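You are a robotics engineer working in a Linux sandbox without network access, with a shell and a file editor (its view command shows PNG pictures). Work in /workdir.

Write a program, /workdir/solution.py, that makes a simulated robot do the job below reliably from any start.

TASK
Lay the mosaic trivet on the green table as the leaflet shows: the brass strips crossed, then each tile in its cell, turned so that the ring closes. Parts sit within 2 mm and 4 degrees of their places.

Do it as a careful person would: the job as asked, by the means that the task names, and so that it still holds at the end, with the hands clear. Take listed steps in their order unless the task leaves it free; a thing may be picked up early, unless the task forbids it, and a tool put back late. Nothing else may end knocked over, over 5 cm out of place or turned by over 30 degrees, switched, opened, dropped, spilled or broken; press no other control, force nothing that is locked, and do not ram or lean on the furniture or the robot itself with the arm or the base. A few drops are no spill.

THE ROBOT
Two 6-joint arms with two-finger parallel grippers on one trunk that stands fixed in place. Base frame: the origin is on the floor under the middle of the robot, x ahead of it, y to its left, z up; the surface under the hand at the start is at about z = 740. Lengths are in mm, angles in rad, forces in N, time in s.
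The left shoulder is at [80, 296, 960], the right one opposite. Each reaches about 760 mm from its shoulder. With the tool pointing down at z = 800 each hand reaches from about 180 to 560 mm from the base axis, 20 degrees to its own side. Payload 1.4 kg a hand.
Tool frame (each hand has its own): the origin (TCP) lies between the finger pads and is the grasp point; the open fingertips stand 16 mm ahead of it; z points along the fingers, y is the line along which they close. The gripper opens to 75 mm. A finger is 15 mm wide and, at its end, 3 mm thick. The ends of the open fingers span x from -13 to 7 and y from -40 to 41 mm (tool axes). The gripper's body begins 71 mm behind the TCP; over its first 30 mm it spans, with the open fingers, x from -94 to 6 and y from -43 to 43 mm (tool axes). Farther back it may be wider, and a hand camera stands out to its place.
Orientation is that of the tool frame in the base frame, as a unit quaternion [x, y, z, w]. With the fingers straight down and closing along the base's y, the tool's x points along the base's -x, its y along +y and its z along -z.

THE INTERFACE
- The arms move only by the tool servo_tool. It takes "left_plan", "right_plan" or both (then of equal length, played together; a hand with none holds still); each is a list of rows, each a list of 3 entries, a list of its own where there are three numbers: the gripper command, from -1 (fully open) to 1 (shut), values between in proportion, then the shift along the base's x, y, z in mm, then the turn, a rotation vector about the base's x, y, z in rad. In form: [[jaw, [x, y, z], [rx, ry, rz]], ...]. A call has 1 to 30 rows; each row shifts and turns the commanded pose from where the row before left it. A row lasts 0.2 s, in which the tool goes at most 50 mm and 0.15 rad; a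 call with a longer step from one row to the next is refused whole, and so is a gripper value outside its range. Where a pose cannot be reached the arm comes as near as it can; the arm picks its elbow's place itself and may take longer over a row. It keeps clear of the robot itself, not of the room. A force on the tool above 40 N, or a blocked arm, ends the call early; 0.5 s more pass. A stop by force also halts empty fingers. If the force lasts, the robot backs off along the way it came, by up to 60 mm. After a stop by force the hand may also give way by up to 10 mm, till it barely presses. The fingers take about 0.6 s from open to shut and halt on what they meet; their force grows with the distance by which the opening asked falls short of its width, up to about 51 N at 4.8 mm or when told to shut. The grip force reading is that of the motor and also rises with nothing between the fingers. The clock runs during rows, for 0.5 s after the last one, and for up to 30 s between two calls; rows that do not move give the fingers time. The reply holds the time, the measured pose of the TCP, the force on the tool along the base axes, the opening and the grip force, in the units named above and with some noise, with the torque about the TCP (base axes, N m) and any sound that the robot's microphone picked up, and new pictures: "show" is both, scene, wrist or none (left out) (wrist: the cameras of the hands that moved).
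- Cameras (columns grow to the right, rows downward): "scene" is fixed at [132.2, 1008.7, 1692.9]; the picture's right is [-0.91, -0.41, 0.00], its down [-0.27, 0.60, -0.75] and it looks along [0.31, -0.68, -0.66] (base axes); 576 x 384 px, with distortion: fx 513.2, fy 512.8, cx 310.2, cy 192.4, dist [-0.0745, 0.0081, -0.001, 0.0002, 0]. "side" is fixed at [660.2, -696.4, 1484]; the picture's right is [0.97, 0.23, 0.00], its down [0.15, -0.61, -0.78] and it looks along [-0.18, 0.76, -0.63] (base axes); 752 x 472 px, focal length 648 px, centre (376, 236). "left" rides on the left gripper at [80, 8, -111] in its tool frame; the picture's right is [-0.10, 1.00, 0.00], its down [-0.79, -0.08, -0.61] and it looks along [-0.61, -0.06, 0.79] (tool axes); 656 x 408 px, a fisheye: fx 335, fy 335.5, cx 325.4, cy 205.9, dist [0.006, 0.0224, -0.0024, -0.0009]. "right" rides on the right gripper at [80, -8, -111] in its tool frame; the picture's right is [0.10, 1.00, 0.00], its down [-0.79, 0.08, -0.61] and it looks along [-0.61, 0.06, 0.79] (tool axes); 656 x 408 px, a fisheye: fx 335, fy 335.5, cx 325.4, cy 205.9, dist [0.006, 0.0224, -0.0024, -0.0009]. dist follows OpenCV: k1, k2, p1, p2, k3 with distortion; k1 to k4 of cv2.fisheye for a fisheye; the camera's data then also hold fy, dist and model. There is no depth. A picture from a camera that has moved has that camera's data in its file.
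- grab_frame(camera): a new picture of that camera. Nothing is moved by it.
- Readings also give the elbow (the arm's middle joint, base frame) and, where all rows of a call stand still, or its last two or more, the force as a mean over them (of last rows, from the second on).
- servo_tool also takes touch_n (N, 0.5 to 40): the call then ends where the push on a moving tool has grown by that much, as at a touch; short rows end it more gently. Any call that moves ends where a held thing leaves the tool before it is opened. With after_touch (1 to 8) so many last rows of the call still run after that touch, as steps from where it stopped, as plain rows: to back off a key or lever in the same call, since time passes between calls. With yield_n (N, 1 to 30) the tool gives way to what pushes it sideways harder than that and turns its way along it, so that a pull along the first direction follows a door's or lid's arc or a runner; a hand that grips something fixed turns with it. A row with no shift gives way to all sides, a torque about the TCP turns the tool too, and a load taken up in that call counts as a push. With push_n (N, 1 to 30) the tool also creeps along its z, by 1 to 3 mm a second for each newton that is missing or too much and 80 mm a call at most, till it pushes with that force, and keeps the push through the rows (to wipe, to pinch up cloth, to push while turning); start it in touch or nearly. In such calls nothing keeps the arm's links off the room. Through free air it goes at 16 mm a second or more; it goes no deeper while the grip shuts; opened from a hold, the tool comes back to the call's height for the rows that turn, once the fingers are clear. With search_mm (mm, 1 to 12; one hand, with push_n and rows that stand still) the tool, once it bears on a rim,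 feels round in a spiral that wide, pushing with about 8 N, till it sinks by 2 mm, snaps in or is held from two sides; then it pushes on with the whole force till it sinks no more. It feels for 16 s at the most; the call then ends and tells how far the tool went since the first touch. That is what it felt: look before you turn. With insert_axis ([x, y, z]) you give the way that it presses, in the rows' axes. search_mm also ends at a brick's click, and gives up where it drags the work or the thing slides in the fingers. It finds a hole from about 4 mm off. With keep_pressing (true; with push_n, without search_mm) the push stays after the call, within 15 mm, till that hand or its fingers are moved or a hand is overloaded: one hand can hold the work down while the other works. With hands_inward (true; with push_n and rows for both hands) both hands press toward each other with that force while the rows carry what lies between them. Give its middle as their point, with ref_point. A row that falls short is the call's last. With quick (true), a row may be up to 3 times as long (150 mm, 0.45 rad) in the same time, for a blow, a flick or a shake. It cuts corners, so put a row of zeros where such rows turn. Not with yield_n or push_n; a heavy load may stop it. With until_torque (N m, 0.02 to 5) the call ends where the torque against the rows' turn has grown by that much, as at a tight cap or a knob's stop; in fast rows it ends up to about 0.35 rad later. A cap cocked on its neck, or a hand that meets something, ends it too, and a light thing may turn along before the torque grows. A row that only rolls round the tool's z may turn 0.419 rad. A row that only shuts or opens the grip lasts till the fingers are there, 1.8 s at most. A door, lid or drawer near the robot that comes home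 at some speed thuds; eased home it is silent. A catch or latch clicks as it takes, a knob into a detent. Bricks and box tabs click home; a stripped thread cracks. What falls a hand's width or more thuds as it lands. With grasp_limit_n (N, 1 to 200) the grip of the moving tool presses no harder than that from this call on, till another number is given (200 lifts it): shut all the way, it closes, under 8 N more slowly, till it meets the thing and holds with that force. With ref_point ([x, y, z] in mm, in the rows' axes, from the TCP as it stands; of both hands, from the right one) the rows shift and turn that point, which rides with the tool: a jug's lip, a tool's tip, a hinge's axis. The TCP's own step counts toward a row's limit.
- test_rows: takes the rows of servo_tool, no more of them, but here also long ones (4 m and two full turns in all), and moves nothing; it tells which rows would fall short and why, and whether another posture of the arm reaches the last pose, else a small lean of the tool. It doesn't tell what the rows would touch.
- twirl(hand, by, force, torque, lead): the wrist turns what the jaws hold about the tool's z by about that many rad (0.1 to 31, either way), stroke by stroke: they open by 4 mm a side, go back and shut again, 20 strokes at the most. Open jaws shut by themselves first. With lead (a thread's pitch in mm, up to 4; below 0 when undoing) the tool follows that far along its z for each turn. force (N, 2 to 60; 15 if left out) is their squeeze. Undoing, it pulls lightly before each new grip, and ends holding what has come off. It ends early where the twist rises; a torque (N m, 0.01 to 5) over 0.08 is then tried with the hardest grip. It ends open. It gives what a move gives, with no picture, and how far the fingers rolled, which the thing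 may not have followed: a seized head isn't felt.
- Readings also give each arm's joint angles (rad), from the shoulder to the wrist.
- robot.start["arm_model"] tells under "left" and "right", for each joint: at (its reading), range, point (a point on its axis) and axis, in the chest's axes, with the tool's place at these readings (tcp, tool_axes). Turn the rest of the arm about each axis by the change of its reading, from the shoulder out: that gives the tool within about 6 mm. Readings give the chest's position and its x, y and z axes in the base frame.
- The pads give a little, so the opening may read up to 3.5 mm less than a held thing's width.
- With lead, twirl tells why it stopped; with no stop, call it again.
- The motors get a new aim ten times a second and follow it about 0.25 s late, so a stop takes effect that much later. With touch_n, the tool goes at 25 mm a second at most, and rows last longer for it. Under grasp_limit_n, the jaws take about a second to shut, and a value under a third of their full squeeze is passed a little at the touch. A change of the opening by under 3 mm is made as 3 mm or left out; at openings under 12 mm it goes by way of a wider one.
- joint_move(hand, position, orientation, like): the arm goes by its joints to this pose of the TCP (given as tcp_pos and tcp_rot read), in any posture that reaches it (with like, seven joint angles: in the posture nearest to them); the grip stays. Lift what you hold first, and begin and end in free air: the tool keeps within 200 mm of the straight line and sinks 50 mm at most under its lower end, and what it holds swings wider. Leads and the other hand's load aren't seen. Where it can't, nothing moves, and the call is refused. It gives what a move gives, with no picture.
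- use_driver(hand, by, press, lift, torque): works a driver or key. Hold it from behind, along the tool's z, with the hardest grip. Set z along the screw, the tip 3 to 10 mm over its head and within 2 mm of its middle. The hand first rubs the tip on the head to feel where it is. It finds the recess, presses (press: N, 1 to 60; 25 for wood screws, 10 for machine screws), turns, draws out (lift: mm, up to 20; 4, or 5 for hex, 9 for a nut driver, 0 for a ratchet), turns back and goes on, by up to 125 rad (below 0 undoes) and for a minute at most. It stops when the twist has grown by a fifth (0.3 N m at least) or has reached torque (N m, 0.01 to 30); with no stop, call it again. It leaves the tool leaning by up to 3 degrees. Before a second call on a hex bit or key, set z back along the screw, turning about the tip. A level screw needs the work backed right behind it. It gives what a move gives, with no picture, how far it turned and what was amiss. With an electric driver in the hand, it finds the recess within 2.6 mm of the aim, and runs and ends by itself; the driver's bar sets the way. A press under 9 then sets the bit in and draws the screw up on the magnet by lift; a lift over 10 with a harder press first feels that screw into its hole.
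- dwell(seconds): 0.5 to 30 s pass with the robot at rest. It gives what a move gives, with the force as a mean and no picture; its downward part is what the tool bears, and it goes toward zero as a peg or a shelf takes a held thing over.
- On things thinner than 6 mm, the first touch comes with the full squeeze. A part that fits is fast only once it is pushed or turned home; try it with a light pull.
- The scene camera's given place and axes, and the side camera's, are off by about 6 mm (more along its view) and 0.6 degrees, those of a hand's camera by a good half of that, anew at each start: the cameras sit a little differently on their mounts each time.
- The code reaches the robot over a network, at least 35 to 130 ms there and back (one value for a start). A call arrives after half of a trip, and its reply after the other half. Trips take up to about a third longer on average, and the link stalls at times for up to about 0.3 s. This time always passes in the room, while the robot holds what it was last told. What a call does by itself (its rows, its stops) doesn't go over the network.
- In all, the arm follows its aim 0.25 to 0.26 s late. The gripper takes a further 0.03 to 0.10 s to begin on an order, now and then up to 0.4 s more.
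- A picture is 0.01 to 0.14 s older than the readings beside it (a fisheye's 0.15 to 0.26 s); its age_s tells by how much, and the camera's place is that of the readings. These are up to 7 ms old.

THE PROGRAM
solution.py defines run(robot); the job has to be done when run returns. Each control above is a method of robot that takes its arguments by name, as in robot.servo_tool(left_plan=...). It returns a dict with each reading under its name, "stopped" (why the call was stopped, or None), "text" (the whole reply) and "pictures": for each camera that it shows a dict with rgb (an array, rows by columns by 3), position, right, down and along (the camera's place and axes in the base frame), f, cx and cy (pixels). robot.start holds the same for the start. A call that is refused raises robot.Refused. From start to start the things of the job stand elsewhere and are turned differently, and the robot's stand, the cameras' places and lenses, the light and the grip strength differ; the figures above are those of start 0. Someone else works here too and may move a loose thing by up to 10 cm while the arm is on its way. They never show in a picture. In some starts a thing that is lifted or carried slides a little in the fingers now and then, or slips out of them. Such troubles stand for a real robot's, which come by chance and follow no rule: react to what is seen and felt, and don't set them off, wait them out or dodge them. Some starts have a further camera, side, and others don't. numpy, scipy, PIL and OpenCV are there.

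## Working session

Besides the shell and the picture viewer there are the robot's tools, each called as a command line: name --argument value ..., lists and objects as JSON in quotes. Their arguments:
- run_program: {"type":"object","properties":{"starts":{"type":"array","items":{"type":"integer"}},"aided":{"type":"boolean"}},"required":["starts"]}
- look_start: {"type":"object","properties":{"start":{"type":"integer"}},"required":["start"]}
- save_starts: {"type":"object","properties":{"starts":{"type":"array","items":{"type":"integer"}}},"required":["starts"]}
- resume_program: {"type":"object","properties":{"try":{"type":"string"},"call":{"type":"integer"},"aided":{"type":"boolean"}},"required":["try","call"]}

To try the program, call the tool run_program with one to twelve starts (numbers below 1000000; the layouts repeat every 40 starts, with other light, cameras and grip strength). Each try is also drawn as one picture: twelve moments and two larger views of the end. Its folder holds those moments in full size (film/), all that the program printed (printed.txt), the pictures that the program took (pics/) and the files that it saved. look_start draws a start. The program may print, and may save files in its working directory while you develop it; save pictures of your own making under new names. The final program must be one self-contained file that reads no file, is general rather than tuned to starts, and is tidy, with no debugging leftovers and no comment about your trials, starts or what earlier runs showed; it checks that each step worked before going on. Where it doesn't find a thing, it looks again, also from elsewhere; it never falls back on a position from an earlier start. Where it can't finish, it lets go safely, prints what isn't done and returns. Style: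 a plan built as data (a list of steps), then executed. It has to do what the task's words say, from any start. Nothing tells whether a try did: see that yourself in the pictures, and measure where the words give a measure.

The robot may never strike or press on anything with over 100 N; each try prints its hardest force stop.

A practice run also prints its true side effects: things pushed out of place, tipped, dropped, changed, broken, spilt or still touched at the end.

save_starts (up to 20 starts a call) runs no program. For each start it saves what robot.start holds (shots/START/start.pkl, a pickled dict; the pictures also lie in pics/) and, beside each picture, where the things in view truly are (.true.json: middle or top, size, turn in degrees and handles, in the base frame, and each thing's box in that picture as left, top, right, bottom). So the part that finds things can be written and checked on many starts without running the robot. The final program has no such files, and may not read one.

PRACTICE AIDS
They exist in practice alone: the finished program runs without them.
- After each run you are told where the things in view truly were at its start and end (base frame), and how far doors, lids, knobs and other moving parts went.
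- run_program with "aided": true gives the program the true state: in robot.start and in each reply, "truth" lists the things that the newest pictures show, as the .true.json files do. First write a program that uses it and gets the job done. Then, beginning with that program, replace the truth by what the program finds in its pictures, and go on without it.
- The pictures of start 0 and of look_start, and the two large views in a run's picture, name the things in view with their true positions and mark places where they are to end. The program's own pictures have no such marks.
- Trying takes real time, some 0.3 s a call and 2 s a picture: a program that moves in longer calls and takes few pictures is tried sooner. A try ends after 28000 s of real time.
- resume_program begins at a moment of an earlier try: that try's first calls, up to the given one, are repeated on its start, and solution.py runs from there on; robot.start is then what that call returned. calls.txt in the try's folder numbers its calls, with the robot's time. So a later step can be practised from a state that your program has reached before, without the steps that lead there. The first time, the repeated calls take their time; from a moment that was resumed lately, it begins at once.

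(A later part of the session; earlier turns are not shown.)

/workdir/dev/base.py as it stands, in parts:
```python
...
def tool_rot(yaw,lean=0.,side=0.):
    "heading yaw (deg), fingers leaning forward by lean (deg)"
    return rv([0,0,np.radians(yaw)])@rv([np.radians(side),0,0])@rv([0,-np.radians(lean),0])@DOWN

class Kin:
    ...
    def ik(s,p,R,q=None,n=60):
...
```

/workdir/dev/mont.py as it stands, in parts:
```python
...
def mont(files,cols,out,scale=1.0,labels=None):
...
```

run_program --starts '[18]' --aided true

```text
start 18: the program ran to its end; ended at 75 s after 47 calls; force stops 0; side effects: mt strip2 is still touched; picture: runs/008_start18/film.png
truly, at the start (base frame, mm): brass strip middle [302.0, -56.0, 745.0], turned 82.0 degrees; brass strip middle [492.0, -160.0, 745.0], turned -8.0 degrees; brass strip middle [400.0, -262.0, 753.0], turned -2.0 degrees; brass strip middle [399.0, -298.0, 753.0], turned -2.0 degrees; blue mosaic tile middle [540.0, -299.0, 746.0], turned -75.0 degrees; orange mosaic tile middle [598.0, 117.0, 746.0], turned 95.0 degrees; green mosaic tile middle [274.0, 116.0, 746.0], turned 162.0 degrees; red mosaic tile middle [618.0, -308.0, 746.0], turned 175.0 degrees; black mosaic tile middle [461.0, 105.0, 746.0], turned -61.0 degrees; teal mosaic tile middle [318.0, 236.0, 746.0], turned -6.0 degrees; yellow mosaic tile middle [669.0, -32.0, 746.0], turned -82.0 degrees; purple mosaic tile middle [654.0, 261.0, 746.0], turned -165.0 degrees; brown mosaic tile middle [493.0, 215.0, 746.0], turned 122.0 degrees; strip holder middle [401.0, -244.0, 747.0], turned -92.0 degrees; trivet frame middle [504.0, -40.0, 751.0], turned -90.0 degrees; amber carafe middle [420.0, -430.0, 774.0], turned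 -90.0 degrees
truly, at the end (base frame, mm): brass strip middle [302.0, -56.0, 745.0], turned 82.0 degrees; brass strip middle [502.0, -43.0, 787.0], turned 87.0 degrees; brass strip middle [400.0, -262.0, 753.0], turned -2.0 degrees; brass strip middle [399.0, -298.0, 753.0], turned -2.0 degrees; blue mosaic tile middle [540.0, -299.0, 746.0], turned -75.0 degrees; orange mosaic tile middle [598.0, 117.0, 746.0], turned 95.0 degrees; green mosaic tile middle [274.0, 116.0, 746.0], turned 162.0 degrees; red mosaic tile middle [618.0, -308.0, 746.0], turned 175.0 degrees; black mosaic tile middle [465.0, 100.0, 746.0], turned -62.0 degrees; teal mosaic tile middle [318.0, 236.0, 746.0], turned -6.0 degrees; yellow mosaic tile middle [669.0, -32.0, 746.0], turned -82.0 degrees; purple mosaic tile middle [654.0, 261.0, 746.0], turned -165.0 degrees; brown mosaic tile middle [493.0, 215.0, 746.0], turned 122.0 degrees; trivet frame middle [504.0, -40.0, 751.0], turned -90.0 degrees; strip holder middle [400.0, -244.0, 747.0], turned -92.0 degrees; trivet leaflet middle [815.0, 4.0, 873.0], turned -91.0 degrees
.4] err [ -1.7  -2.  -11.6] [-0.61  0.48 -0.04] F [0.0, -0.3, -0.3] w 75.1 0.0 None
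30 right t 47.2 cmd [455.6 105.  776.4] err [ -2.3  -2.2 -11.4] [-0.67  0.58  0.08] F [0.8, 0.3, -0.1] w 49.3 53.1 None
31 right t 48.0 cmd [455.6 105.  816.4] err [ -4.1  -5.8 -15.6] [-1.41  1.28 -0.11] F [0.5, 0.7, -2.8] w 49.3 52.5 None
32 right t 49.4 cmd [480. -40. 800.] err [ -3.7  -1.1 -11. ] [-0.72  1.65  0.37] F [0.8, 1.1, -1.9] w 49.3 53.2 None
33 right t 51.2 cmd [480. -40. 850.] err [0.4 1.  1.7] [ 0.   -0.84 -0.11] F [0.7, 0.7, 0.0] w 49.3 53.3 None
34 right t 53.0 cmd [454. 101. 790.] err [-1.3 -2.7 -8.2] [-0.55  1.24 -0.16] F [1.4, 1.9, -1.3] w 49.3 52.8 None
35 right t 56.0 cmd [454. 101. 730.] err [ 0.8  0.  34.6] [ 0.39  0.36 -0.07] F [0.2, 0.3, -0.2] w 49.3 53.2 stopped in row 12 (right hand): the force on the tool changed by as much as was asked; the commanded pose now lies on the row's line, as far along as the tool got
36 right t 56.8 cmd [454.8 101.  764.6] err [ 0.2 -0.2  0. ] [-0.12 -0.26 -0.19] F [-0.2, 0.1, -1.6] w 49.3 52.9 None
37 right t 58.4 cmd [454.8 101.  764.6] err [-0.6 -0.6 -0.2] [-0.35  0.06 -0.12] F [-0.6, -0.6, 0.5] w 75.1 0.0 None
38 right t 59.4 cmd [454.8 101.  824.6] err [ -2.   -2.5 -10.6] [-1.05  0.74 -0.03] F [0.6, -0.5, -0.9] w 75.1 0.1 None
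39 right t 61.6 cmd [ 475. -160.  810.] err [ 0.3 -1.4 -5.3] [-1.08  0.57  0.46] F [1.5, 1.3, -0.2] w 29.9 0.0 None
40 right t 62.4 cmd [ 475. -157.  785.] err [ 4.9 -0.2  7.7] [-0.49 -0.99  0.47] F [-0.1, -0.7, 0.2] w 29.9 0.0 None
41 right t 65.6 cmd [ 475. -157.  725.] err [ 2.8 -1.  34.3] [-0.68 -0.5   0.44] F [-0.6, -0.8, 1.1] w 29.9 0.0 stopped in row 13 (right hand): the force on the tool changed by as much as was asked; the commanded pose now lies on the row's line, as far along as the tool got
42 right t 66.4 cmd [ 477.8 -158.   759.3] err [ 0.   0.  -0.1] [0. 0. 0.] F [-0.3, -0.4, 0.3] w 29.9 0.1 None
43 right t 67.4 cmd [ 477.8 -158.   768.3] err [-1.2 -0.7 -8.2] [-0.1   0.23 -0.02] F [-0.5, -1.1, -0.7] w 29.9 0.0 None
44 right t 69.0 cmd [ 477.8 -158.   768.3] err [-1.5 -0.3 -8. ] [-0.2   0.35 -0.05] F [0.8, -0.4, 0.5] w 1.7 52.4 None
45 right t 70.0 cmd [ 477.8 -158.   818.3] err [-4.5 -1.3 -8.8] [-0.38  1.06 -0.09] F [-0.3, -0.1, -0.9] w 1.7 52.6 None
46 right t 71.3 cmd [465. -67. 800.] err [-1.7 -0.1  0.6] [ 0.07 -0.15  0.25] F [-2.3, -2.1, -0.7] w 1.7 52.5 None
47 right t 74.5 cmd [507. -55. 800.] err [-1.8  1.3  1.5] [-0.21 -0.54 -0.18] F [-1.9, 0.4, 0.5] w 1.7 52.7 None
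```

```bash
cd /workdir; cut -c1-150 runs/008_start18/printed.txt; python3 -c "
import sys;sys.path.insert(0,'dev')
from mont import *
import pickle
log=pickle.load(open('runs/008_start18/log.pkl','rb'))
I=[i for i,l in enumerate(log) if 'right' in l[2]['pictures']]
print(I)
I=I[1:4]+I[16:]
mont([log[i][2]['pictures']['right']['rgb'][...,::-1] for i in I],4,'view/a.png',labels=I,scale=0.72)
"
```

```text
1 left t 2.0 cmd [300. 400. 960.] err [-4.9 -0.5  0.2] [0.23 0.69 0.23] F [-1.0, 0.4, 0.1] w 75.1 0.0 None
2 right t 3.4 cmd [400. -60. 860.] err [ 0.6 -0.4  4.5] [ 0.45 -0.15  0.08] F [-1.4, 0.5, 0.4] w 75.1 0.1 None
3 right t 5.0 cmd [380. -50. 810.] err [2.8 2.1 5.6] [ 0.6   0.01 -0.07] F [0.1, 0.3, 0.5] w 75.1 0.0 None
4 right t 5.8 cmd [365. -38. 785.] err [1.  1.  3.7] [0.43 0.44 0.09] F [0.1, -0.1, 0.5] w 75.1 0.0 None
5 right t 6.8 cmd [355. -90. 780.] err [ 0.   0.8 -1.6] [-0.32  0.08 -0.25] F [0.7, 0.8, -0.8] w 75.1 0.1 None
6 right t 8.0 cmd [350.   0. 780.] err [ 0.6 -0.8  2.2] [0.32 0.19 0.3 ] F [0.3, -1.0, -0.4] w 75.1 0.1 None
7 right t 9.7 cmd [450. -40. 800.] err [ 2.  -0.3  5.9] [ 0.54 -0.75 -0.19] F [-1.4, -1.6, 0.9] w 30.6 0.1 None
8 right t 13.1 cmd [450. -40. 740.] err [ 4.1  1.4 33.4] [ 0.58 -0.89 -0.3 ] F [0.0, -0.5, -0.2] w 30.6 0.1 stopped in row 14 (right hand): the force 
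9 right t 13.9 cmd [454.1 -38.6 773.4] err [0. 0. 0.] [0. 0. 0.] F [0.1, -0.2, -0.5] w 30.6 0.0 None
10 right t 14.7 cmd [454.1 -38.6 813.4] err [-3.3 -3.6 -8.9] [-0.72  0.87  0.01] F [0.1, 0.2, -1.0] w 30.6 0.1 None
11 right t 16.3 cmd [450. -40. 800.] err [-2.6 -0.7  1.5] [-0.04 -0.62  0.23] F [-0.6, -1.2, 0.7] w 30.6 0.1 None
12 right t 19.7 cmd [450. -40. 740.] err [ 2.   2.1 32.4] [ 0.07 -0.73  0.25] F [0.0, -0.5, 0.4] w 30.3 0.1 stopped in row 14 (right hand): the force 
13 right t 20.5 cmd [452.  -37.9 772.4] err [ 0.   0.  -0.1] [0. 0. 0.] F [0.2, -0.3, 0.3] w 30.3 0.0 None
14 right t 21.4 cmd [452.  -37.9 812.4] err [ -4.5  -3.4 -10.1] [-0.59  1.03  0.01] F [-2.0, -0.4, 0.7] w 30.6 0.1 None
15 right t 23.0 cmd [450. -40. 800.] err [-1.5  1.2  2.6] [ 0.11 -0.57 -0.23] F [-2.8, -0.4, -0.9] w 52.4 0.1 None
16 right t 26.5 cmd [450. -40. 740.] err [ 1.7  2.3 29.5] [ 0.34 -1.03 -0.23] F [0.3, 0.5, 0.6] w 52.4 0.1 stopped in row 15 (right hand): the force o
17 right t 27.3 cmd [451.7 -37.7 769.5] err [0.  0.1 0. ] [0. 0. 0.] F [0.2, 0.5, 0.4] w 52.4 0.0 None
18 right t 28.1 cmd [451.7 -37.7 809.5] err [ -4.1  -2.1 -10.8] [-0.69  1.26 -0.  ] F [-1.4, -1.3, -1.5] w 52.4 0.0 None
19 right t 29.7 cmd [470. -40. 800.] err [-0.9 -1.3 -7.5] [-0.19  0.94 -0.48] F [1.6, 0.8, -0.6] w 0.0 37.7 None
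20 right t 31.3 cmd [470. -40. 800.] err [-1.  -1.2 -7.4] [-0.08  0.82 -0.35] F [2.1, -0.2, -0.5] w 15.0 0.0 None
21 right t 32.9 cmd [470. -40. 800.] err [-2.  -1.8 -7.1] [-0.32  0.94 -0.26] F [1.0, 1.1, -0.1] w 29.9 0.0 None
22 right t 34.5 cmd [470. -40. 800.] err [-1.  -1.6 -7.5] [-0.21  0.71 -0.25] F [1.2, 0.0, -0.5] w 44.9 0.1 None
23 right t 36.2 cmd [470. -40. 800.] err [-1.6 -2.2 -7.3] [-0.32  0.94 -0.26] F [0.4, 0.0, -1.1] w 59.8 0.0 None
24 right t 37.8 cmd [470. -40. 800.] err [-1.6 -2.  -7.2] [-0.44  0.82 -0.27] F [0.6, 0.1, -0.3] w 75.1 0.0 None
25 right t 39.6 cmd [440. 100. 820.] err [ 0.9 -3.1 -7.9] [-0.48  0.92 -0.54] F [0.5, 0.8, 0.0] w 75.1 0.1 None
26 right t 40.4 cmd [454. 101. 790.] err [-1.9  0.2  3. ] [-0.01  0.15 -0.21] F [-1.9, -2.3, 1.0] w 75.1 0.0 None
27 right t 43.8 cmd [454. 101. 730.] err [ 1.6  4.  34.4] [ 0.66 -0.43 -0.28] F [-0.8, 0.5, -0.2] w 75.1 0.1 stopped in row 14 (right hand): the force
28 right t 44.6 cmd [455.6 105.  764.4] err [0. 0. 0.] [0. 0. 0.] F [-0.3, 0.5, 0.7] w 75.1 0.1 None
29 right t 45.6 cmd [455.6 105.  776.4] err [ -1.7  -2.  -11.6] [-0.61  0.48 -0.04] F [0.0, -0.3, -0.3] w 75.1 0.0 None
30 right t 47.2 cmd [455.6 105.  776.4] err [ -2.3  -2.2 -11.4] [-0.67  0.58  0.08] F [0.8, 0.3, -0.1] w 49.3 53.1 None
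31 right t 48.0 cmd [455.6 105.  816.4] err [ -4.1  -5.8 -15.6] [-1.41  1.28 -0.11] F [0.5, 0.7, -2.8] w 49.3 52.5 None
32 right t 49.4 cmd [480. -40. 800.] err [ -3.7  -1.1 -11. ] [-0.72  1.65  0.37] F [0.8, 1.1, -1.9] w 49.3 53.2 None
33 right t 51.2 cmd [480. -40. 850.] err [0.4 1.  1.7] [ 0.   -0.84 -0.11] F [0.7, 0.7, 0.0] w 49.3 53.3 None
34 right t 53.0 cmd [454. 101. 790.] err [-1.3 -2.7 -8.2] [-0.55  1.24 -0.16] F [1.4, 1.9, -1.3] w 49.3 52.8 None
35 right t 56.0 cmd [454. 101. 730.] err [ 0.8  0.  34.6] [ 0.39  0.36 -0.07] F [0.2, 0.3, -0.2] w 49.3 53.2 stopped in row 12 (right hand): the force
36 right t 56.8 cmd [454.8 101.  764.6] err [ 0.2 -0.2  0. ] [-0.12 -0.26 -0.19] F [-0.2, 0.1, -1.6] w 49.3 52.9 None
37 right t 58.4 cmd [454.8 101.  764.6] err [-0.6 -0.6 -0.2] [-0.35  0.06 -0.12] F [-0.6, -0.6, 0.5] w 75.1 0.0 None
38 right t 59.4 cmd [454.8 101.  824.6] err [ -2.   -2.5 -10.6] [-1.05  0.74 -0.03] F [0.6, -0.5, -0.9] w 75.1 0.1 None
39 right t 61.6 cmd [ 475. -160.  810.] err [ 0.3 -1.4 -5.3] [-1.08  0.57  0.46] F [1.5, 1.3, -0.2] w 29.9 0.0 None
40 right t 62.4 cmd [ 475. -157.  785.] err [ 4.9 -0.2  7.7] [-0.49 -0.99  0.47] F [-0.1, -0.7, 0.2] w 29.9 0.0 None
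41 right t 65.6 cmd [ 475. -157.  725.] err [ 2.8 -1.  34.3] [-0.68 -0.5   0.44] F [-0.6, -0.8, 1.1] w 29.9 0.0 stopped in row 13 (right hand): the fo
42 right t 66.4 cmd [ 477.8 -158.   759.3] err [ 0.   0.  -0.1] [0. 0. 0.] F [-0.3, -0.4, 0.3] w 29.9 0.1 None
43 right t 67.4 cmd [ 477.8 -158.   768.3] err [-1.2 -0.7 -8.2] [-0.1   0.23 -0.02] F [-0.5, -1.1, -0.7] w 29.9 0.0 None
44 right t 69.0 cmd [ 477.8 -158.   768.3] err [-1.5 -0.3 -8. ] [-0.2   0.35 -0.05] F [0.8, -0.4, 0.5] w 1.7 52.4 None
45 right t 70.0 cmd [ 477.8 -158.   818.3] err [-4.5 -1.3 -8.8] [-0.38  1.06 -0.09] F [-0.3, -0.1, -0.9] w 1.7 52.6 None
46 right t 71.3 cmd [465. -67. 800.] err [-1.7 -0.1  0.6] [ 0.07 -0.15  0.25] F [-2.3, -2.1, -0.7] w 1.7 52.5 None
47 right t 74.5 cmd [507. -55. 800.] err [-1.8  1.3  1.5] [-0.21 -0.54 -0.18] F [-1.9, 0.4, 0.5] w 1.7 52.7 None
[0, 4, 5, 6, 7, 9, 11, 13, 15, 17, 19, 20, 21, 22, 23, 24, 26, 28, 29, 30, 31, 32, 33, 36, 37, 40, 42, 43, 44, 45, 46, 47]
```

View /workdir/view/a.png

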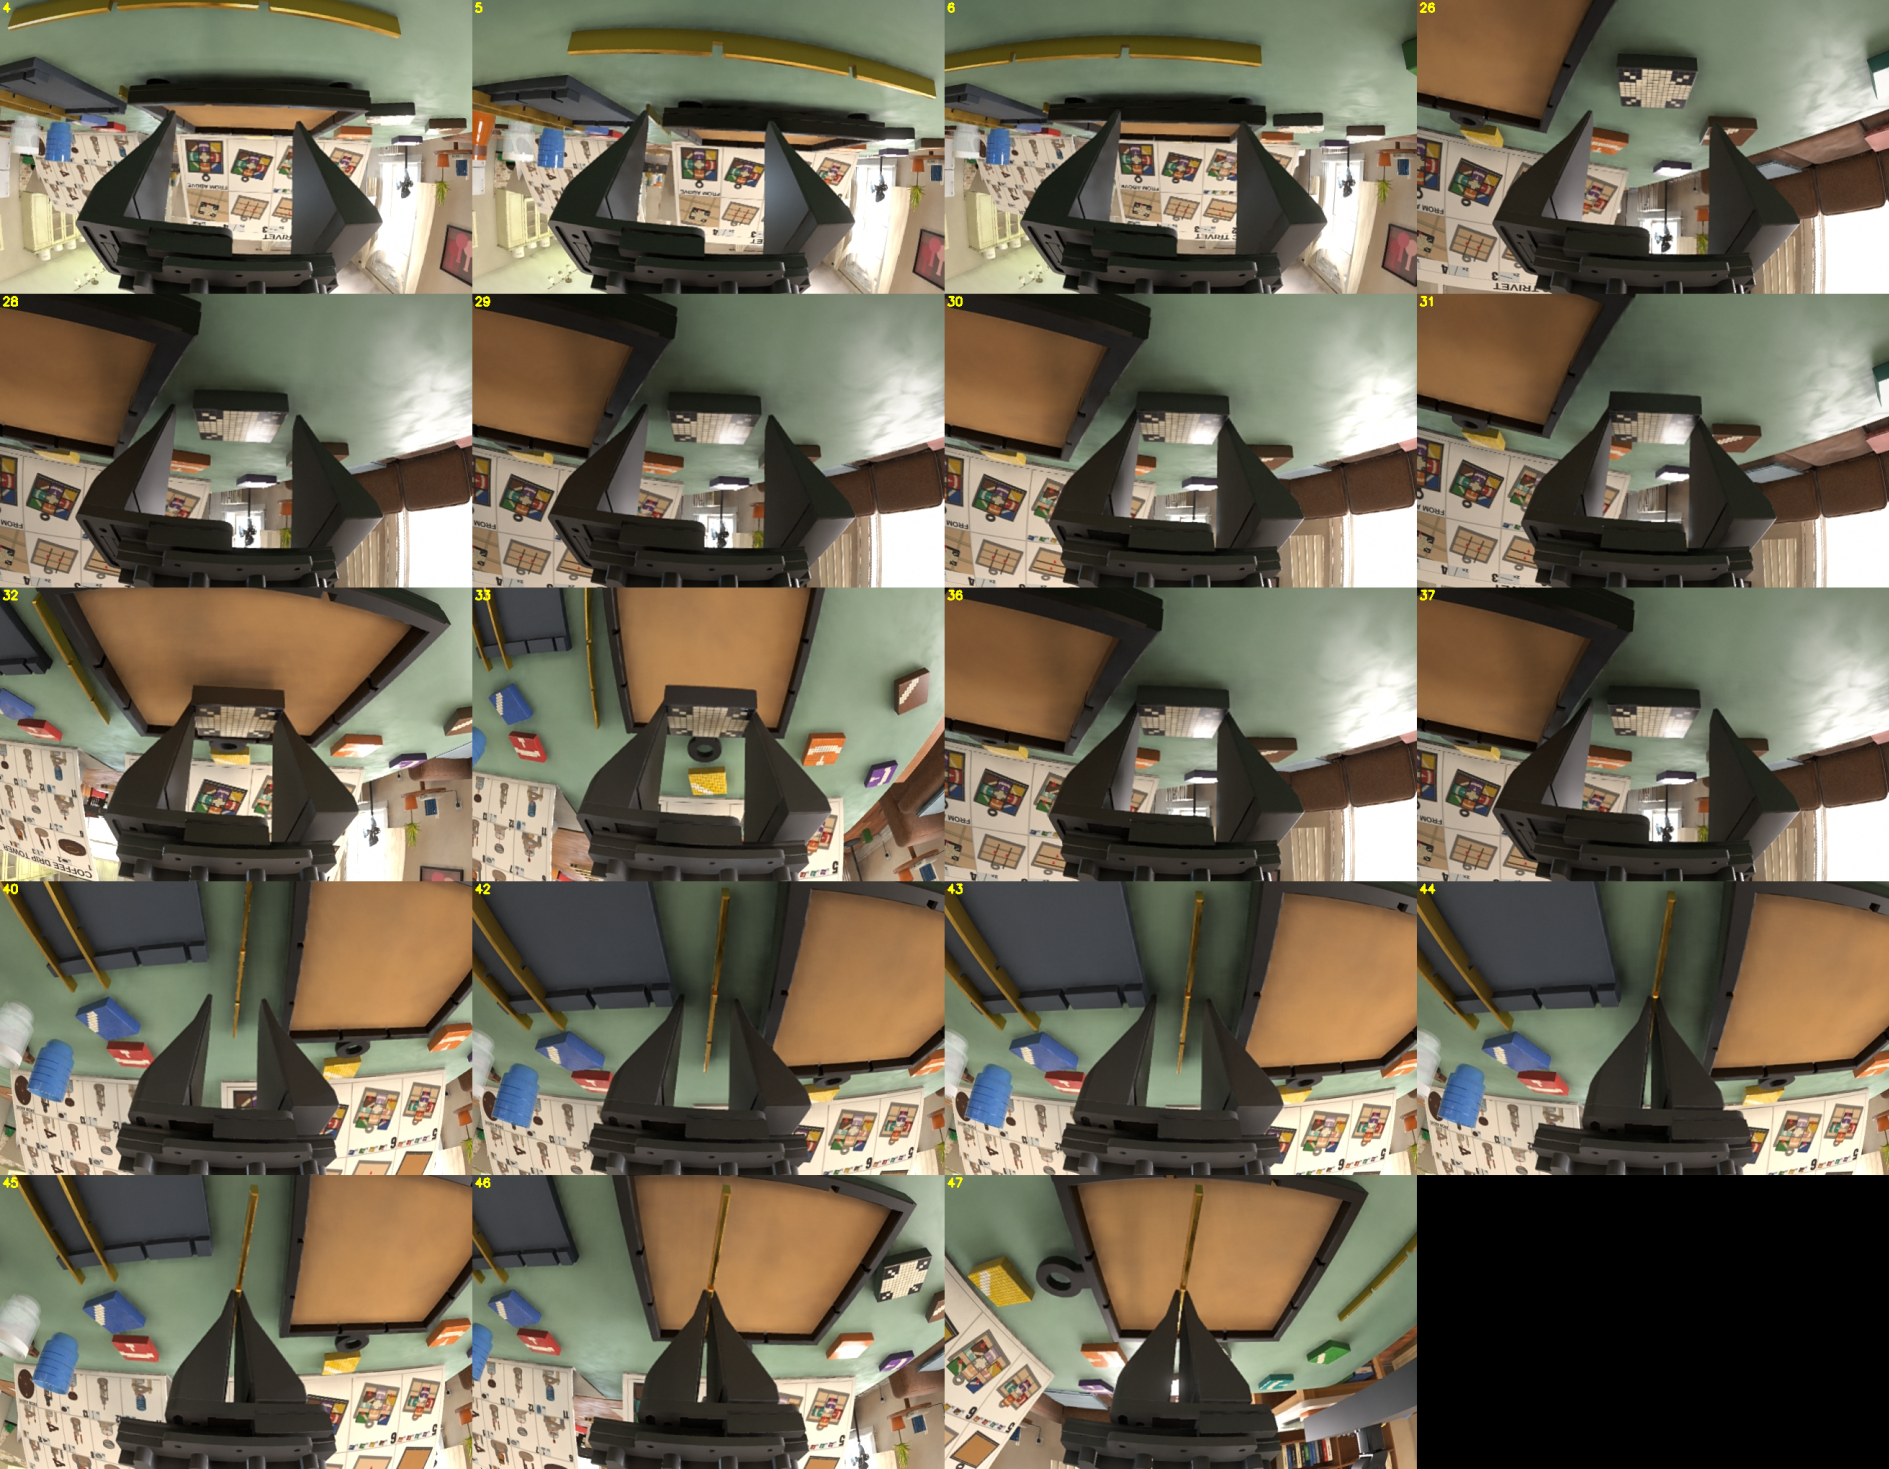

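```bash
cd /workdir; python3 -c "
import sys;sys.path.insert(0,'dev')
from mont import *
import pickle
g=lambda a:(255*np.clip(a/200.,0,1)**0.65).astype(np.uint8)
log=pickle.load(open('runs/008_start18/log.pkl','rb'))
L=[(5,(35,95,120,220)),(5,(40,100,290,390)),(6,(45,105,360,460)),(32,(125,185,250,350)),(32,(125,185,320,420)),(30,(125,185,320,420)),(44,(5,65,300,400)),(44,(125,185,280,380)),(42,(220,280,280,380))]
ims=[cv2.resize(g(log[n][2]['pictures']['right']['rgb'][a:b,c:d,::-1]),None,fx=6.4,fy=6.4,interpolation=cv2.INTER_CUBIC)[::-1,::-1] for n,(a,b,c,d) in L]
mont(ims,3,'view/a.png')
"
```

```text
(no output)
```

View /workdir/view/a.png

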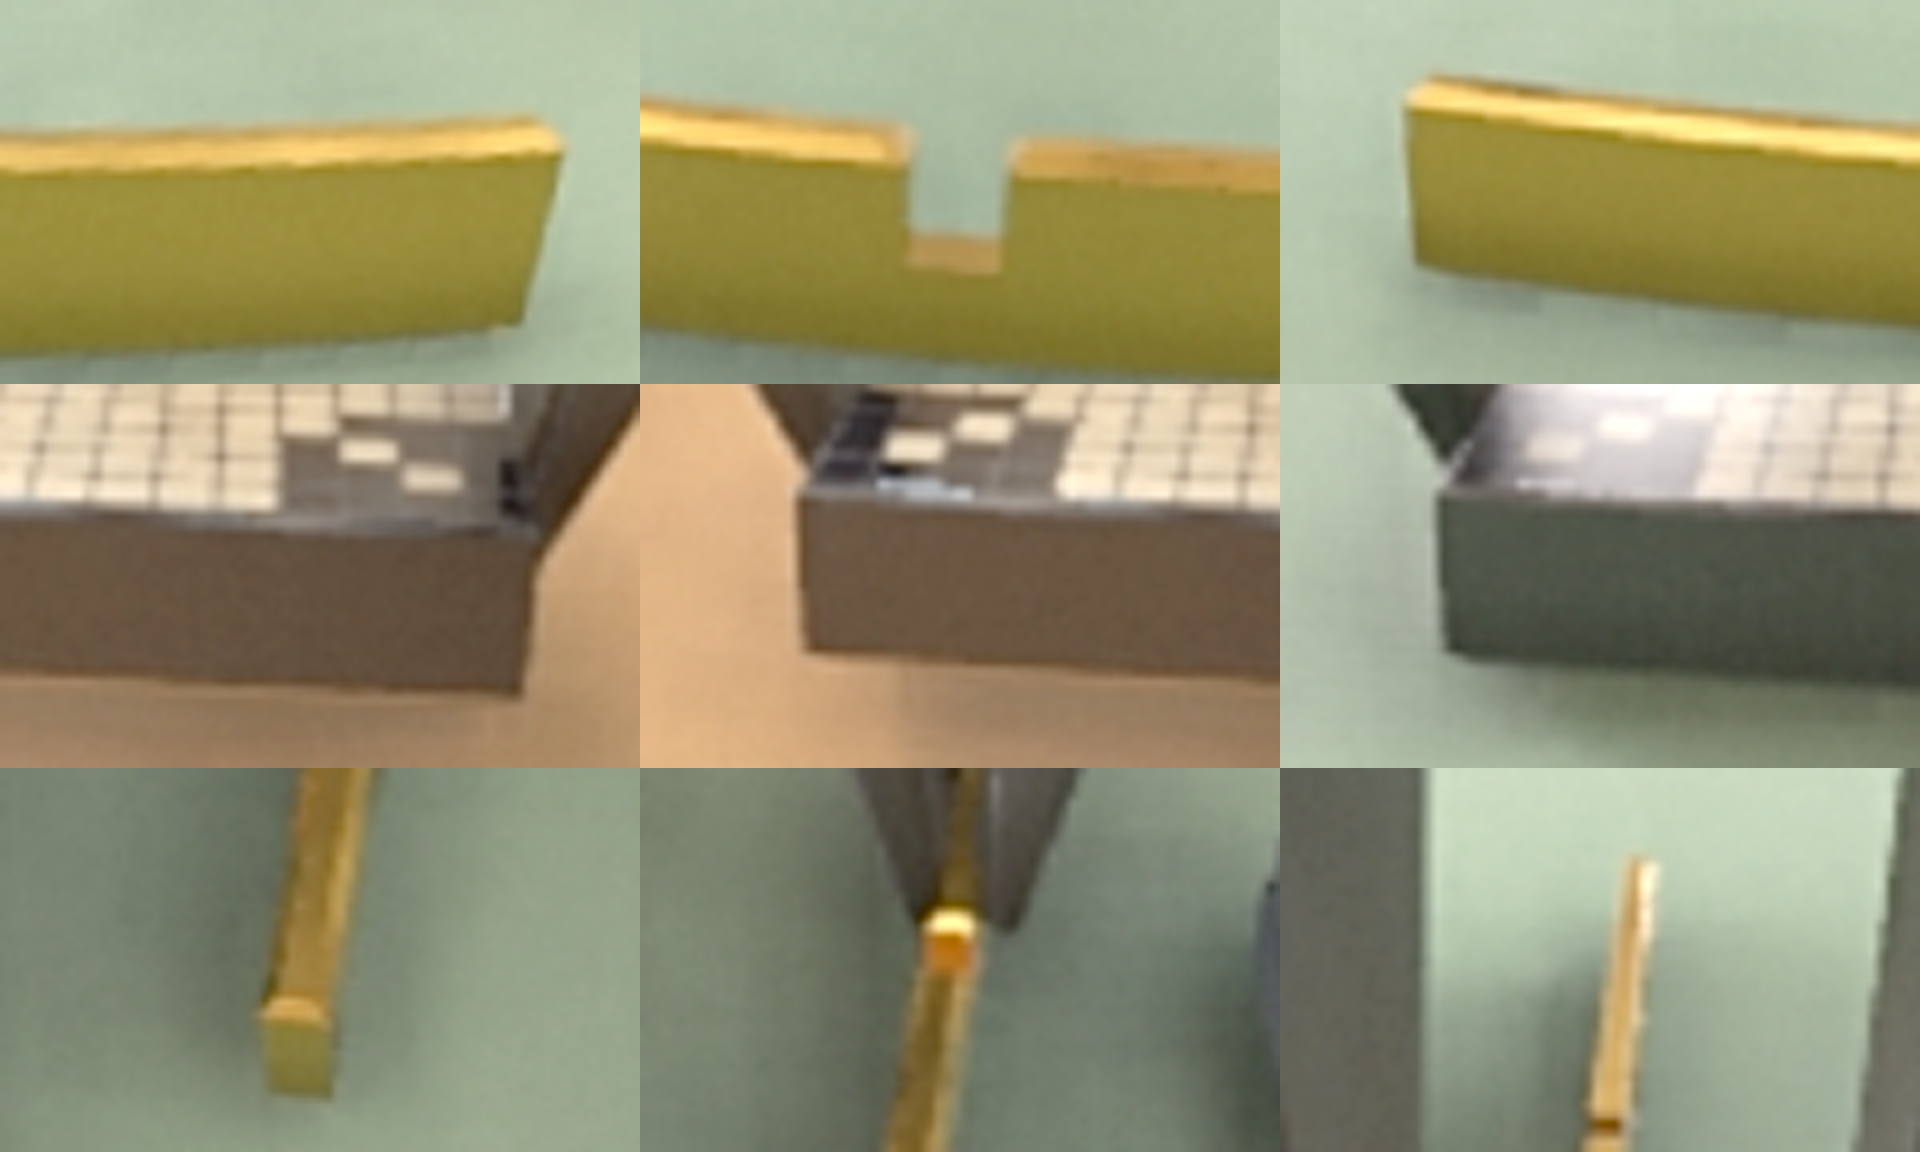

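```bash
cd /workdir; cat > dev/t.py <<'E'
import sys;sys.path.insert(0,'/workdir/dev')
from base import *
d=pickle.load(open('shots/0/start.pkl','rb'))
K={h:Kin(d,h) for h in('left','right')}
k=K['left'];P=k.pt
print('links',np.linalg.norm(P[2]-P[1]),np.linalg.norm(P[3]-P[2]),'straight at q3=',k.q0[2]-np.arccos((P[2]-P[1])@(P[3]-P[2])/np.linalg.norm(P[2]-P[1])/np.linalg.norm(P[3]-P[2])))
def minlean(tip,heads,q3min=0.62):
    best=[]
    for h in K:
        for hd in heads:
            for lean in range(0,52,3):
                R=tool_rot(hd,lean);p=np.array(tip)-R@[0,0,16]
                q,e=K[h].ik(p,R,np.array([0.4 if h=='left' else .4,.9,1.1,.6,1.57,0]),n=25)
                if e<1 and q[2]>q3min and abs(q[5])<1.95: best.append((lean,h[0],hd));break
    return ' '.join('%d%s%+d'%b for b in sorted(best)[:3])
for fx,fy in[(480,10),(480,-40),(480,60),(480,-90),(530,10),(530,-40),(530,-90),(530,110)]:
    print('frame',fx,fy)
    print('  far row :',' | '.join(minlean([fx+54,fy+c*54,760],(0,90,-90)) for c in(1,0,-1)))
    print('  mid row :',' | '.join(minlean([fx,fy+c*54,760],(0,90,-90)) for c in(1,0,-1)))
    print('  across far/near:',' | '.join(minlean([fx+c*27,fy+o,755],(hd,)) for c in(1,-1) for o,hd in((12,-90),(-12,90))))
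    print('  along:',' | '.join(minlean([fx-12,fy+c*27,755],(0,)) for c in(1,-1)))
E
python3 dev/t.py
```

```text
links 264.04172022590814 252.2737055825977 straight at q3= 0.24000210267166389
frame 480 10
  far row : 12l+0 15l-90 33r+0 | 21l+0 24l-90 24r+0 | 15r+0 18r+90 27l+0
  mid row : 0l-90 0l+0 21r+0 | 6l-90 9l+0 12r+0 | 0r+90 3r+0 18l-90
  across far/near: 12l-90 | 18r+90 | 0l-90 | 0r+90
  along: 0l+0 12r+0 | 3r+0 9l+0
frame 480 -40
  far row : 18l+0 24l-90 24r+0 | 15r+0 18r+90 27l+0 | 0r-90 9r+0 9r+90
  mid row : 6l-90 6l+0 12r+0 | 0r+90 3r+0 15l+0 | 0r-90 0r+0 0r+90
  across far/near: 24l-90 | 6r+90 | 6l-90 | 0r+90
  along: 6r+0 9l+0 | 0r+0 18l+0
frame 480 60
  far row : 0l+90 3l-90 9l+0 | 12l+0 15l-90 30r+0 | 21l+0 21r+0 27l-90
  mid row : 0l-90 0l+0 0l+90 | 0l-90 0l+0 21r+0 | 6l-90 9l+0 9r+0
  across far/near: 0l-90 | 27r+90 | 0l-90 | 12r+90
  along: 0l+0 24r+0 | 3l+0 12r+0
frame 480 -90
  far row : 15r+0 21r+90 27l+0 | 0r-90 9r+0 9r+90 | 0r-90 0r+90 6r+0
  mid row : 0r+90 3r+0 15l-90 | 0r-90 0r+0 0r+90 | 0r-90 0r+0 0r+90
  across far/near: 0r-90 33l-90 | 0r+90 | 18l-90 | 0r+90
  along: 0r+0 18l+0 | 0r+0 30l+0
frame 530 10
  far row : 24l+0 42r+0 45l-90 | 30l+0 33r+0 51l-90 | 27r+0 39l+0 48r+90
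  mid row : 12l-90 12l+0 30r+0 | 18l+0 21r+0 24l-90 | 15r+0 18r+90 27l+0
  across far/near: 33l-90 | 36r+90 | 12l-90 | 15r+90
  along: 12l+0 24r+0 | 15r+0 21l+0
frame 530 -40
  far row : 30l+0 33r+0 51l-90 | 27r+0 39l+0 48r+90 | 21r+0 42r+90 51l+0
  mid row : 18l+0 21r+0 24l-90 | 15r+0 18r+90 27l+0 | 0r-90 6r+90 9r+0
  across far/near: 42l-90 | 27r+90 | 21l-90 | 3r+90
  along: 15r+0 18l+0 | 9r+0 30l+0
frame 530 -90
  far row : 27r+0 39l+0 48r+90 | 21r+0 42r+90 48l+0 | 18r+0 33r+90
  mid row : 15r+0 18r+90 27l+0 | 0r-90 6r+90 9r+0 | 0r-90 0r+90 6r+0
  across far/near: 51l-90 | 18r+90 | 33l-90 | 0r+90
  along: 9r+0 27l+0 | 3r+0 42l+0
frame 530 110
  far row : 15l+0 30l-90 | 18l+0 39l-90 | 24l+0 42r+0 45l-90
  mid row : 0l-90 0l+90 3l+0 | 0l+90 3l-90 6l+0 | 12l+0 15l-90 30r+0
  across far/near: 15l-90 | 0l+90 | 0l-90 | 0l+90 36r+90
  along: 3l+0 45r+0 | 6l+0 33r+0
```

```bash
cd /workdir; ls; ls dev runs shots | head -100; cat dev/base.py dev/cam.py dev/mont.py dev/truth.py
```

```text
dev
pics
runs
shots
solution.py
start0
view
dev:
base.py
cam.py
ex1.py
ex2.py
ex3.py
ex4.py
ex5.py
fit0.py
fit1.pkl
fit1.py
mont.py
poses005.pkl
t.py
truth.py

runs:
003_start7
004_start0
005_start18
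006_start0
007_start0
008_start18

shots:
0
1
10
11
12
13
14
15
16
17
18
19
2
20
21
22
23
24
25
26
27
28
29
3
4
5
6
7
8
9
import pickle, time
import numpy as np, cv2
from scipy.spatial.transform import Rotation as Rot

def rv(v): return Rot.from_rotvec(v).as_matrix()
def logr(R): return Rot.from_matrix(R).as_rotvec()
DOWN=np.array([[-1.,0,0],[0,1,0],[0,0,-1]])
def tool_rot(yaw,lean=0.,side=0.):
    "heading yaw (deg), fingers leaning forward by lean (deg)"
    return rv([0,0,np.radians(yaw)])@rv([np.radians(side),0,0])@rv([0,-np.radians(lean),0])@DOWN

class Kin:
    IDX=[0,1,3,4,5,6]
    def __init__(s,start,hand):
        m=start['arm_model'][hand]
        C=np.array(start['chest axes']).T; c=np.array(start['chest position'])
        s.q0=np.array(m['at'])[s.IDX]; s.lim=np.array(m['range'])[s.IDX]
        s.pt=np.array(m['point'])[s.IDX]@C.T+c
        ax=np.array(m['axis'])[s.IDX]@C.T; s.ax=ax/np.linalg.norm(ax,axis=1)[:,None]
        s.p0=C@np.array(m['tcp'])+c
        u,_,v=np.linalg.svd(C@np.array(m['tool_axes']).T); s.R0=u@v
    def fk(s,q,jac=False):
        R=np.eye(3);t=np.zeros(3);A=[];P=[]
        for i in range(6):
            A.append(R@s.ax[i]);P.append(R@s.pt[i]+t)
            Ri=cv2.Rodrigues(s.ax[i]*(q[i]-s.q0[i]))[0]
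            t=R@(s.pt[i]-Ri@s.pt[i])+t;R=R@Ri
        p=R@s.p0+t;R=R@s.R0
        if not jac: return p,R
        A=np.array(A);P=np.array(P)
        return p,R,np.vstack([np.cross(A,p-P).T,A.T]),P,A
    def ik(s,p,R,q=None,n=60):
        q=(s.q0 if q is None else q).copy()
        W=np.array([1,1,1,200,200,200.])
        for _ in range(n):
            pp,RR,J,_,_=s.fk(q,True)
            e=np.r_[p-pp,logr(R@RR.T)]*W
            if np.linalg.norm(e)<0.05: break
            J=J*W[:,None]
            dq=np.linalg.solve(J.T@J+25*np.eye(6),J.T@e)
            dq*=min(1,0.4/np.abs(dq).max())
            q=np.clip(q+dq,s.lim[:,0],s.lim[:,1])
        return q,np.linalg.norm(e)

class Ex:
    def __init__(s,robot):
        s.r=robot;s.log=[('start',{},robot.start)];s.last=robot.start
        s.cmd={h:s.pose(h) for h in('left','right')};s.jaw={'left':-1,'right':-1}
    def pose(s,h): return np.array(s.last[h+'_tcp_pos']),Rot.from_quat(s.last[h+'_tcp_rot']).as_matrix()
    def call(s,name,**k):
        r=getattr(s.r,name)(**k)
        s.log.append((name,k,r))
        if 'left_tcp_pos' in r: s.last=r
        return r
    def move(s,h,p=None,R=None,jaw=None,step=40,hold=0,n=None,**k):
        p0,R0=s.cmd[h]
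        p=p0 if p is None else np.array(p,float);R=R0 if R is None else R
        if jaw is not None: s.jaw[h]=jaw
        d=p-p0;w=logr(R@R0.T)
        n=n or int(max(1,np.ceil(np.linalg.norm(d)/step),np.ceil(np.linalg.norm(w)/0.13)))
        rows=[[s.jaw[h],(d/n).tolist(),(w/n).tolist()]]*n+[[s.jaw[h],[0,0,0],[0,0,0]]]*hold
        r=s.call('servo_tool',**{h+'_plan':rows},**k)
        s.cmd[h]=(p,R)
        pp,RR=s.pose(h)
        print(len(s.log)-1,h,'t',r['time'],'cmd',p.round(1),'err',(pp-p).round(1),np.degrees(logr(RR@R.T)).round(2),'F',r[h+'_wrist_force'],'w',r[h+'_width'],r[h+'_gripper_force'],r['stopped'])
        return r
    def save(s): pickle.dump(s.log,open('log.pkl','wb'))
import numpy as np
class Cam:
    def __init__(s,p):
        s.c=np.array(p['position'],float)
        u,_,v=np.linalg.svd(np.array([p['right'],p['down'],p['along']],float).T); s.R=u@v
        s.f=np.array([p['f'],p.get('fy',p['f'])]);s.pp=np.array([p['cx'],p['cy']])
        s.model=p.get('model');s.k=np.array(p.get('dist',[0]*5),float);s.rgb=p.get('rgb')
    def local(s,X):
        k=s.k
        if s.model=='fisheye':
            r=np.hypot(X[...,0],X[...,1])+1e-12;t=np.arctan2(r,X[...,2]);t2=t*t
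            d=t*(1+t2*(k[0]+t2*(k[1]+t2*(k[2]+t2*k[3]))))/r
            return X[...,:2]*d[...,None]*s.f+s.pp
        x=X[...,0]/X[...,2];y=X[...,1]/X[...,2];r2=x*x+y*y
        g=1+r2*(k[0]+r2*(k[1]+r2*k[4]))
        return np.stack([x*g+2*k[2]*x*y+k[3]*(r2+2*x*x),y*g+k[2]*(r2+2*y*y)+2*k[3]*x*y],-1)*s.f+s.pp
    def proj(s,P): return s.local((np.asarray(P,float)-s.c)@s.R)
    def lray(s,uv):
        m=(np.asarray(uv,float)-s.pp)/s.f;k=s.k
        if s.model=='fisheye':
            d=np.linalg.norm(m,axis=-1)+1e-12;t=d.copy()
            for _ in range(12):
                t2=t*t;t=d/(1+t2*(k[0]+t2*(k[1]+t2*(k[2]+t2*k[3]))))
            return np.concatenate([m*(np.sin(t)/d)[...,None],np.cos(t)[...,None]],-1)
        x=m.copy()
        for _ in range(12):
            X=np.concatenate([x,np.ones(x.shape[:-1]+(1,))],-1)
            x=x+m-(s.local(X)-s.pp)/s.f
        X=np.concatenate([x,np.ones(x.shape[:-1]+(1,))],-1)
        return X/np.linalg.norm(X,axis=-1,keepdims=True)
    def ray(s,uv): return s.lray(uv)@s.R.T
    def hit(s,uv,z):
        d=s.ray(uv);return s.c+d*((z-s.c[2])/d[...,2])[...,None]
def tri(cams,uvs):
    A=0;b=0
    for c,u in zip(cams,uvs):
        d=c.ray(np.array(u,float));M=np.eye(3)-np.outer(d,d);A=A+M;b=b+M@c.c
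    return np.linalg.solve(A,b)
import sys,cv2,numpy as np
def mont(files,cols,out,scale=1.0,labels=None):
    ims=[cv2.imread(f) if isinstance(f,str) else f for f in files]
    ims=[i for i in ims if i is not None]
    h=max(i.shape[0] for i in ims);w=max(i.shape[1] for i in ims)
    rows=(len(ims)+cols-1)//cols
    M=np.zeros((rows*h,cols*w,3),np.uint8)
    for k,i in enumerate(ims):
        r,c=divmod(k,cols);M[r*h:r*h+i.shape[0],c*w:c*w+i.shape[1]]=i
        if labels: cv2.putText(M,str(labels[k]),(c*w+3,r*h+16),0,0.55,(0,255,255),2)
    if scale!=1: M=cv2.resize(M,None,fx=scale,fy=scale,interpolation=cv2.INTER_CUBIC if scale>1 else cv2.INTER_AREA)
    cv2.imwrite(out,M)
def plot(series,title='',size=(420,560),dots=True):
    "series: list of (x,y)"
    H,W=size;im=np.full((H,W,3),255,np.uint8)
    X=np.concatenate([s[0] for s in series]);Y=np.concatenate([s[1] for s in series])
    x0,x1,y0,y1=X.min(),X.max()+1e-9,Y.min(),Y.max()+1e-9
    f=lambda x,y:(int(40+(x-x0)/(x1-x0)*(W-50)),int(H-25-(y-y0)/(y1-y0)*(H-50)))
    def ticks(a,b):
        st=10**np.floor(np.log10((b-a)/3));st*=5 if (b-a)/st>20 else 2 if (b-a)/st>9 else 1
        return np.arange(np.ceil(a/st)*st,b,st)
    for t in ticks(x0,x1): cv2.line(im,f(t,y0),f(t,y1),(225,)*3);cv2.putText(im,'%g'%round(t,4),(f(t,y0)[0]-8,H-8),0,.4,(0,0,0))
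    for t in ticks(y0,y1): cv2.line(im,f(x0,t),f(x1,t),(225,)*3);cv2.putText(im,'%g'%round(t,4),(2,f(x0,t)[1]+4),0,.4,(0,0,0))
    for (x,y),c in zip(series,[(0,0,0),(255,0,0),(0,0,255),(0,160,0),(200,0,200),(0,160,200)]*5):
        P=[f(a,b) for a,b in zip(x,y)];cv2.polylines(im,[np.array(P)],False,c,1,cv2.LINE_AA)
        if dots:
            for p in P: cv2.circle(im,p,2,c,-1)
    cv2.putText(im,title,(45,16),0,.55,(0,0,0),1);return im
import json,glob,os
def things(s):
    T={}
    for f in glob.glob(f'/workdir/shots/{s}/pics/000_*.true.json'):
        for t in json.load(open(f))['things']:
            T[(t['name'],tuple(t['centre']))]=t
    return list(T.values())
```

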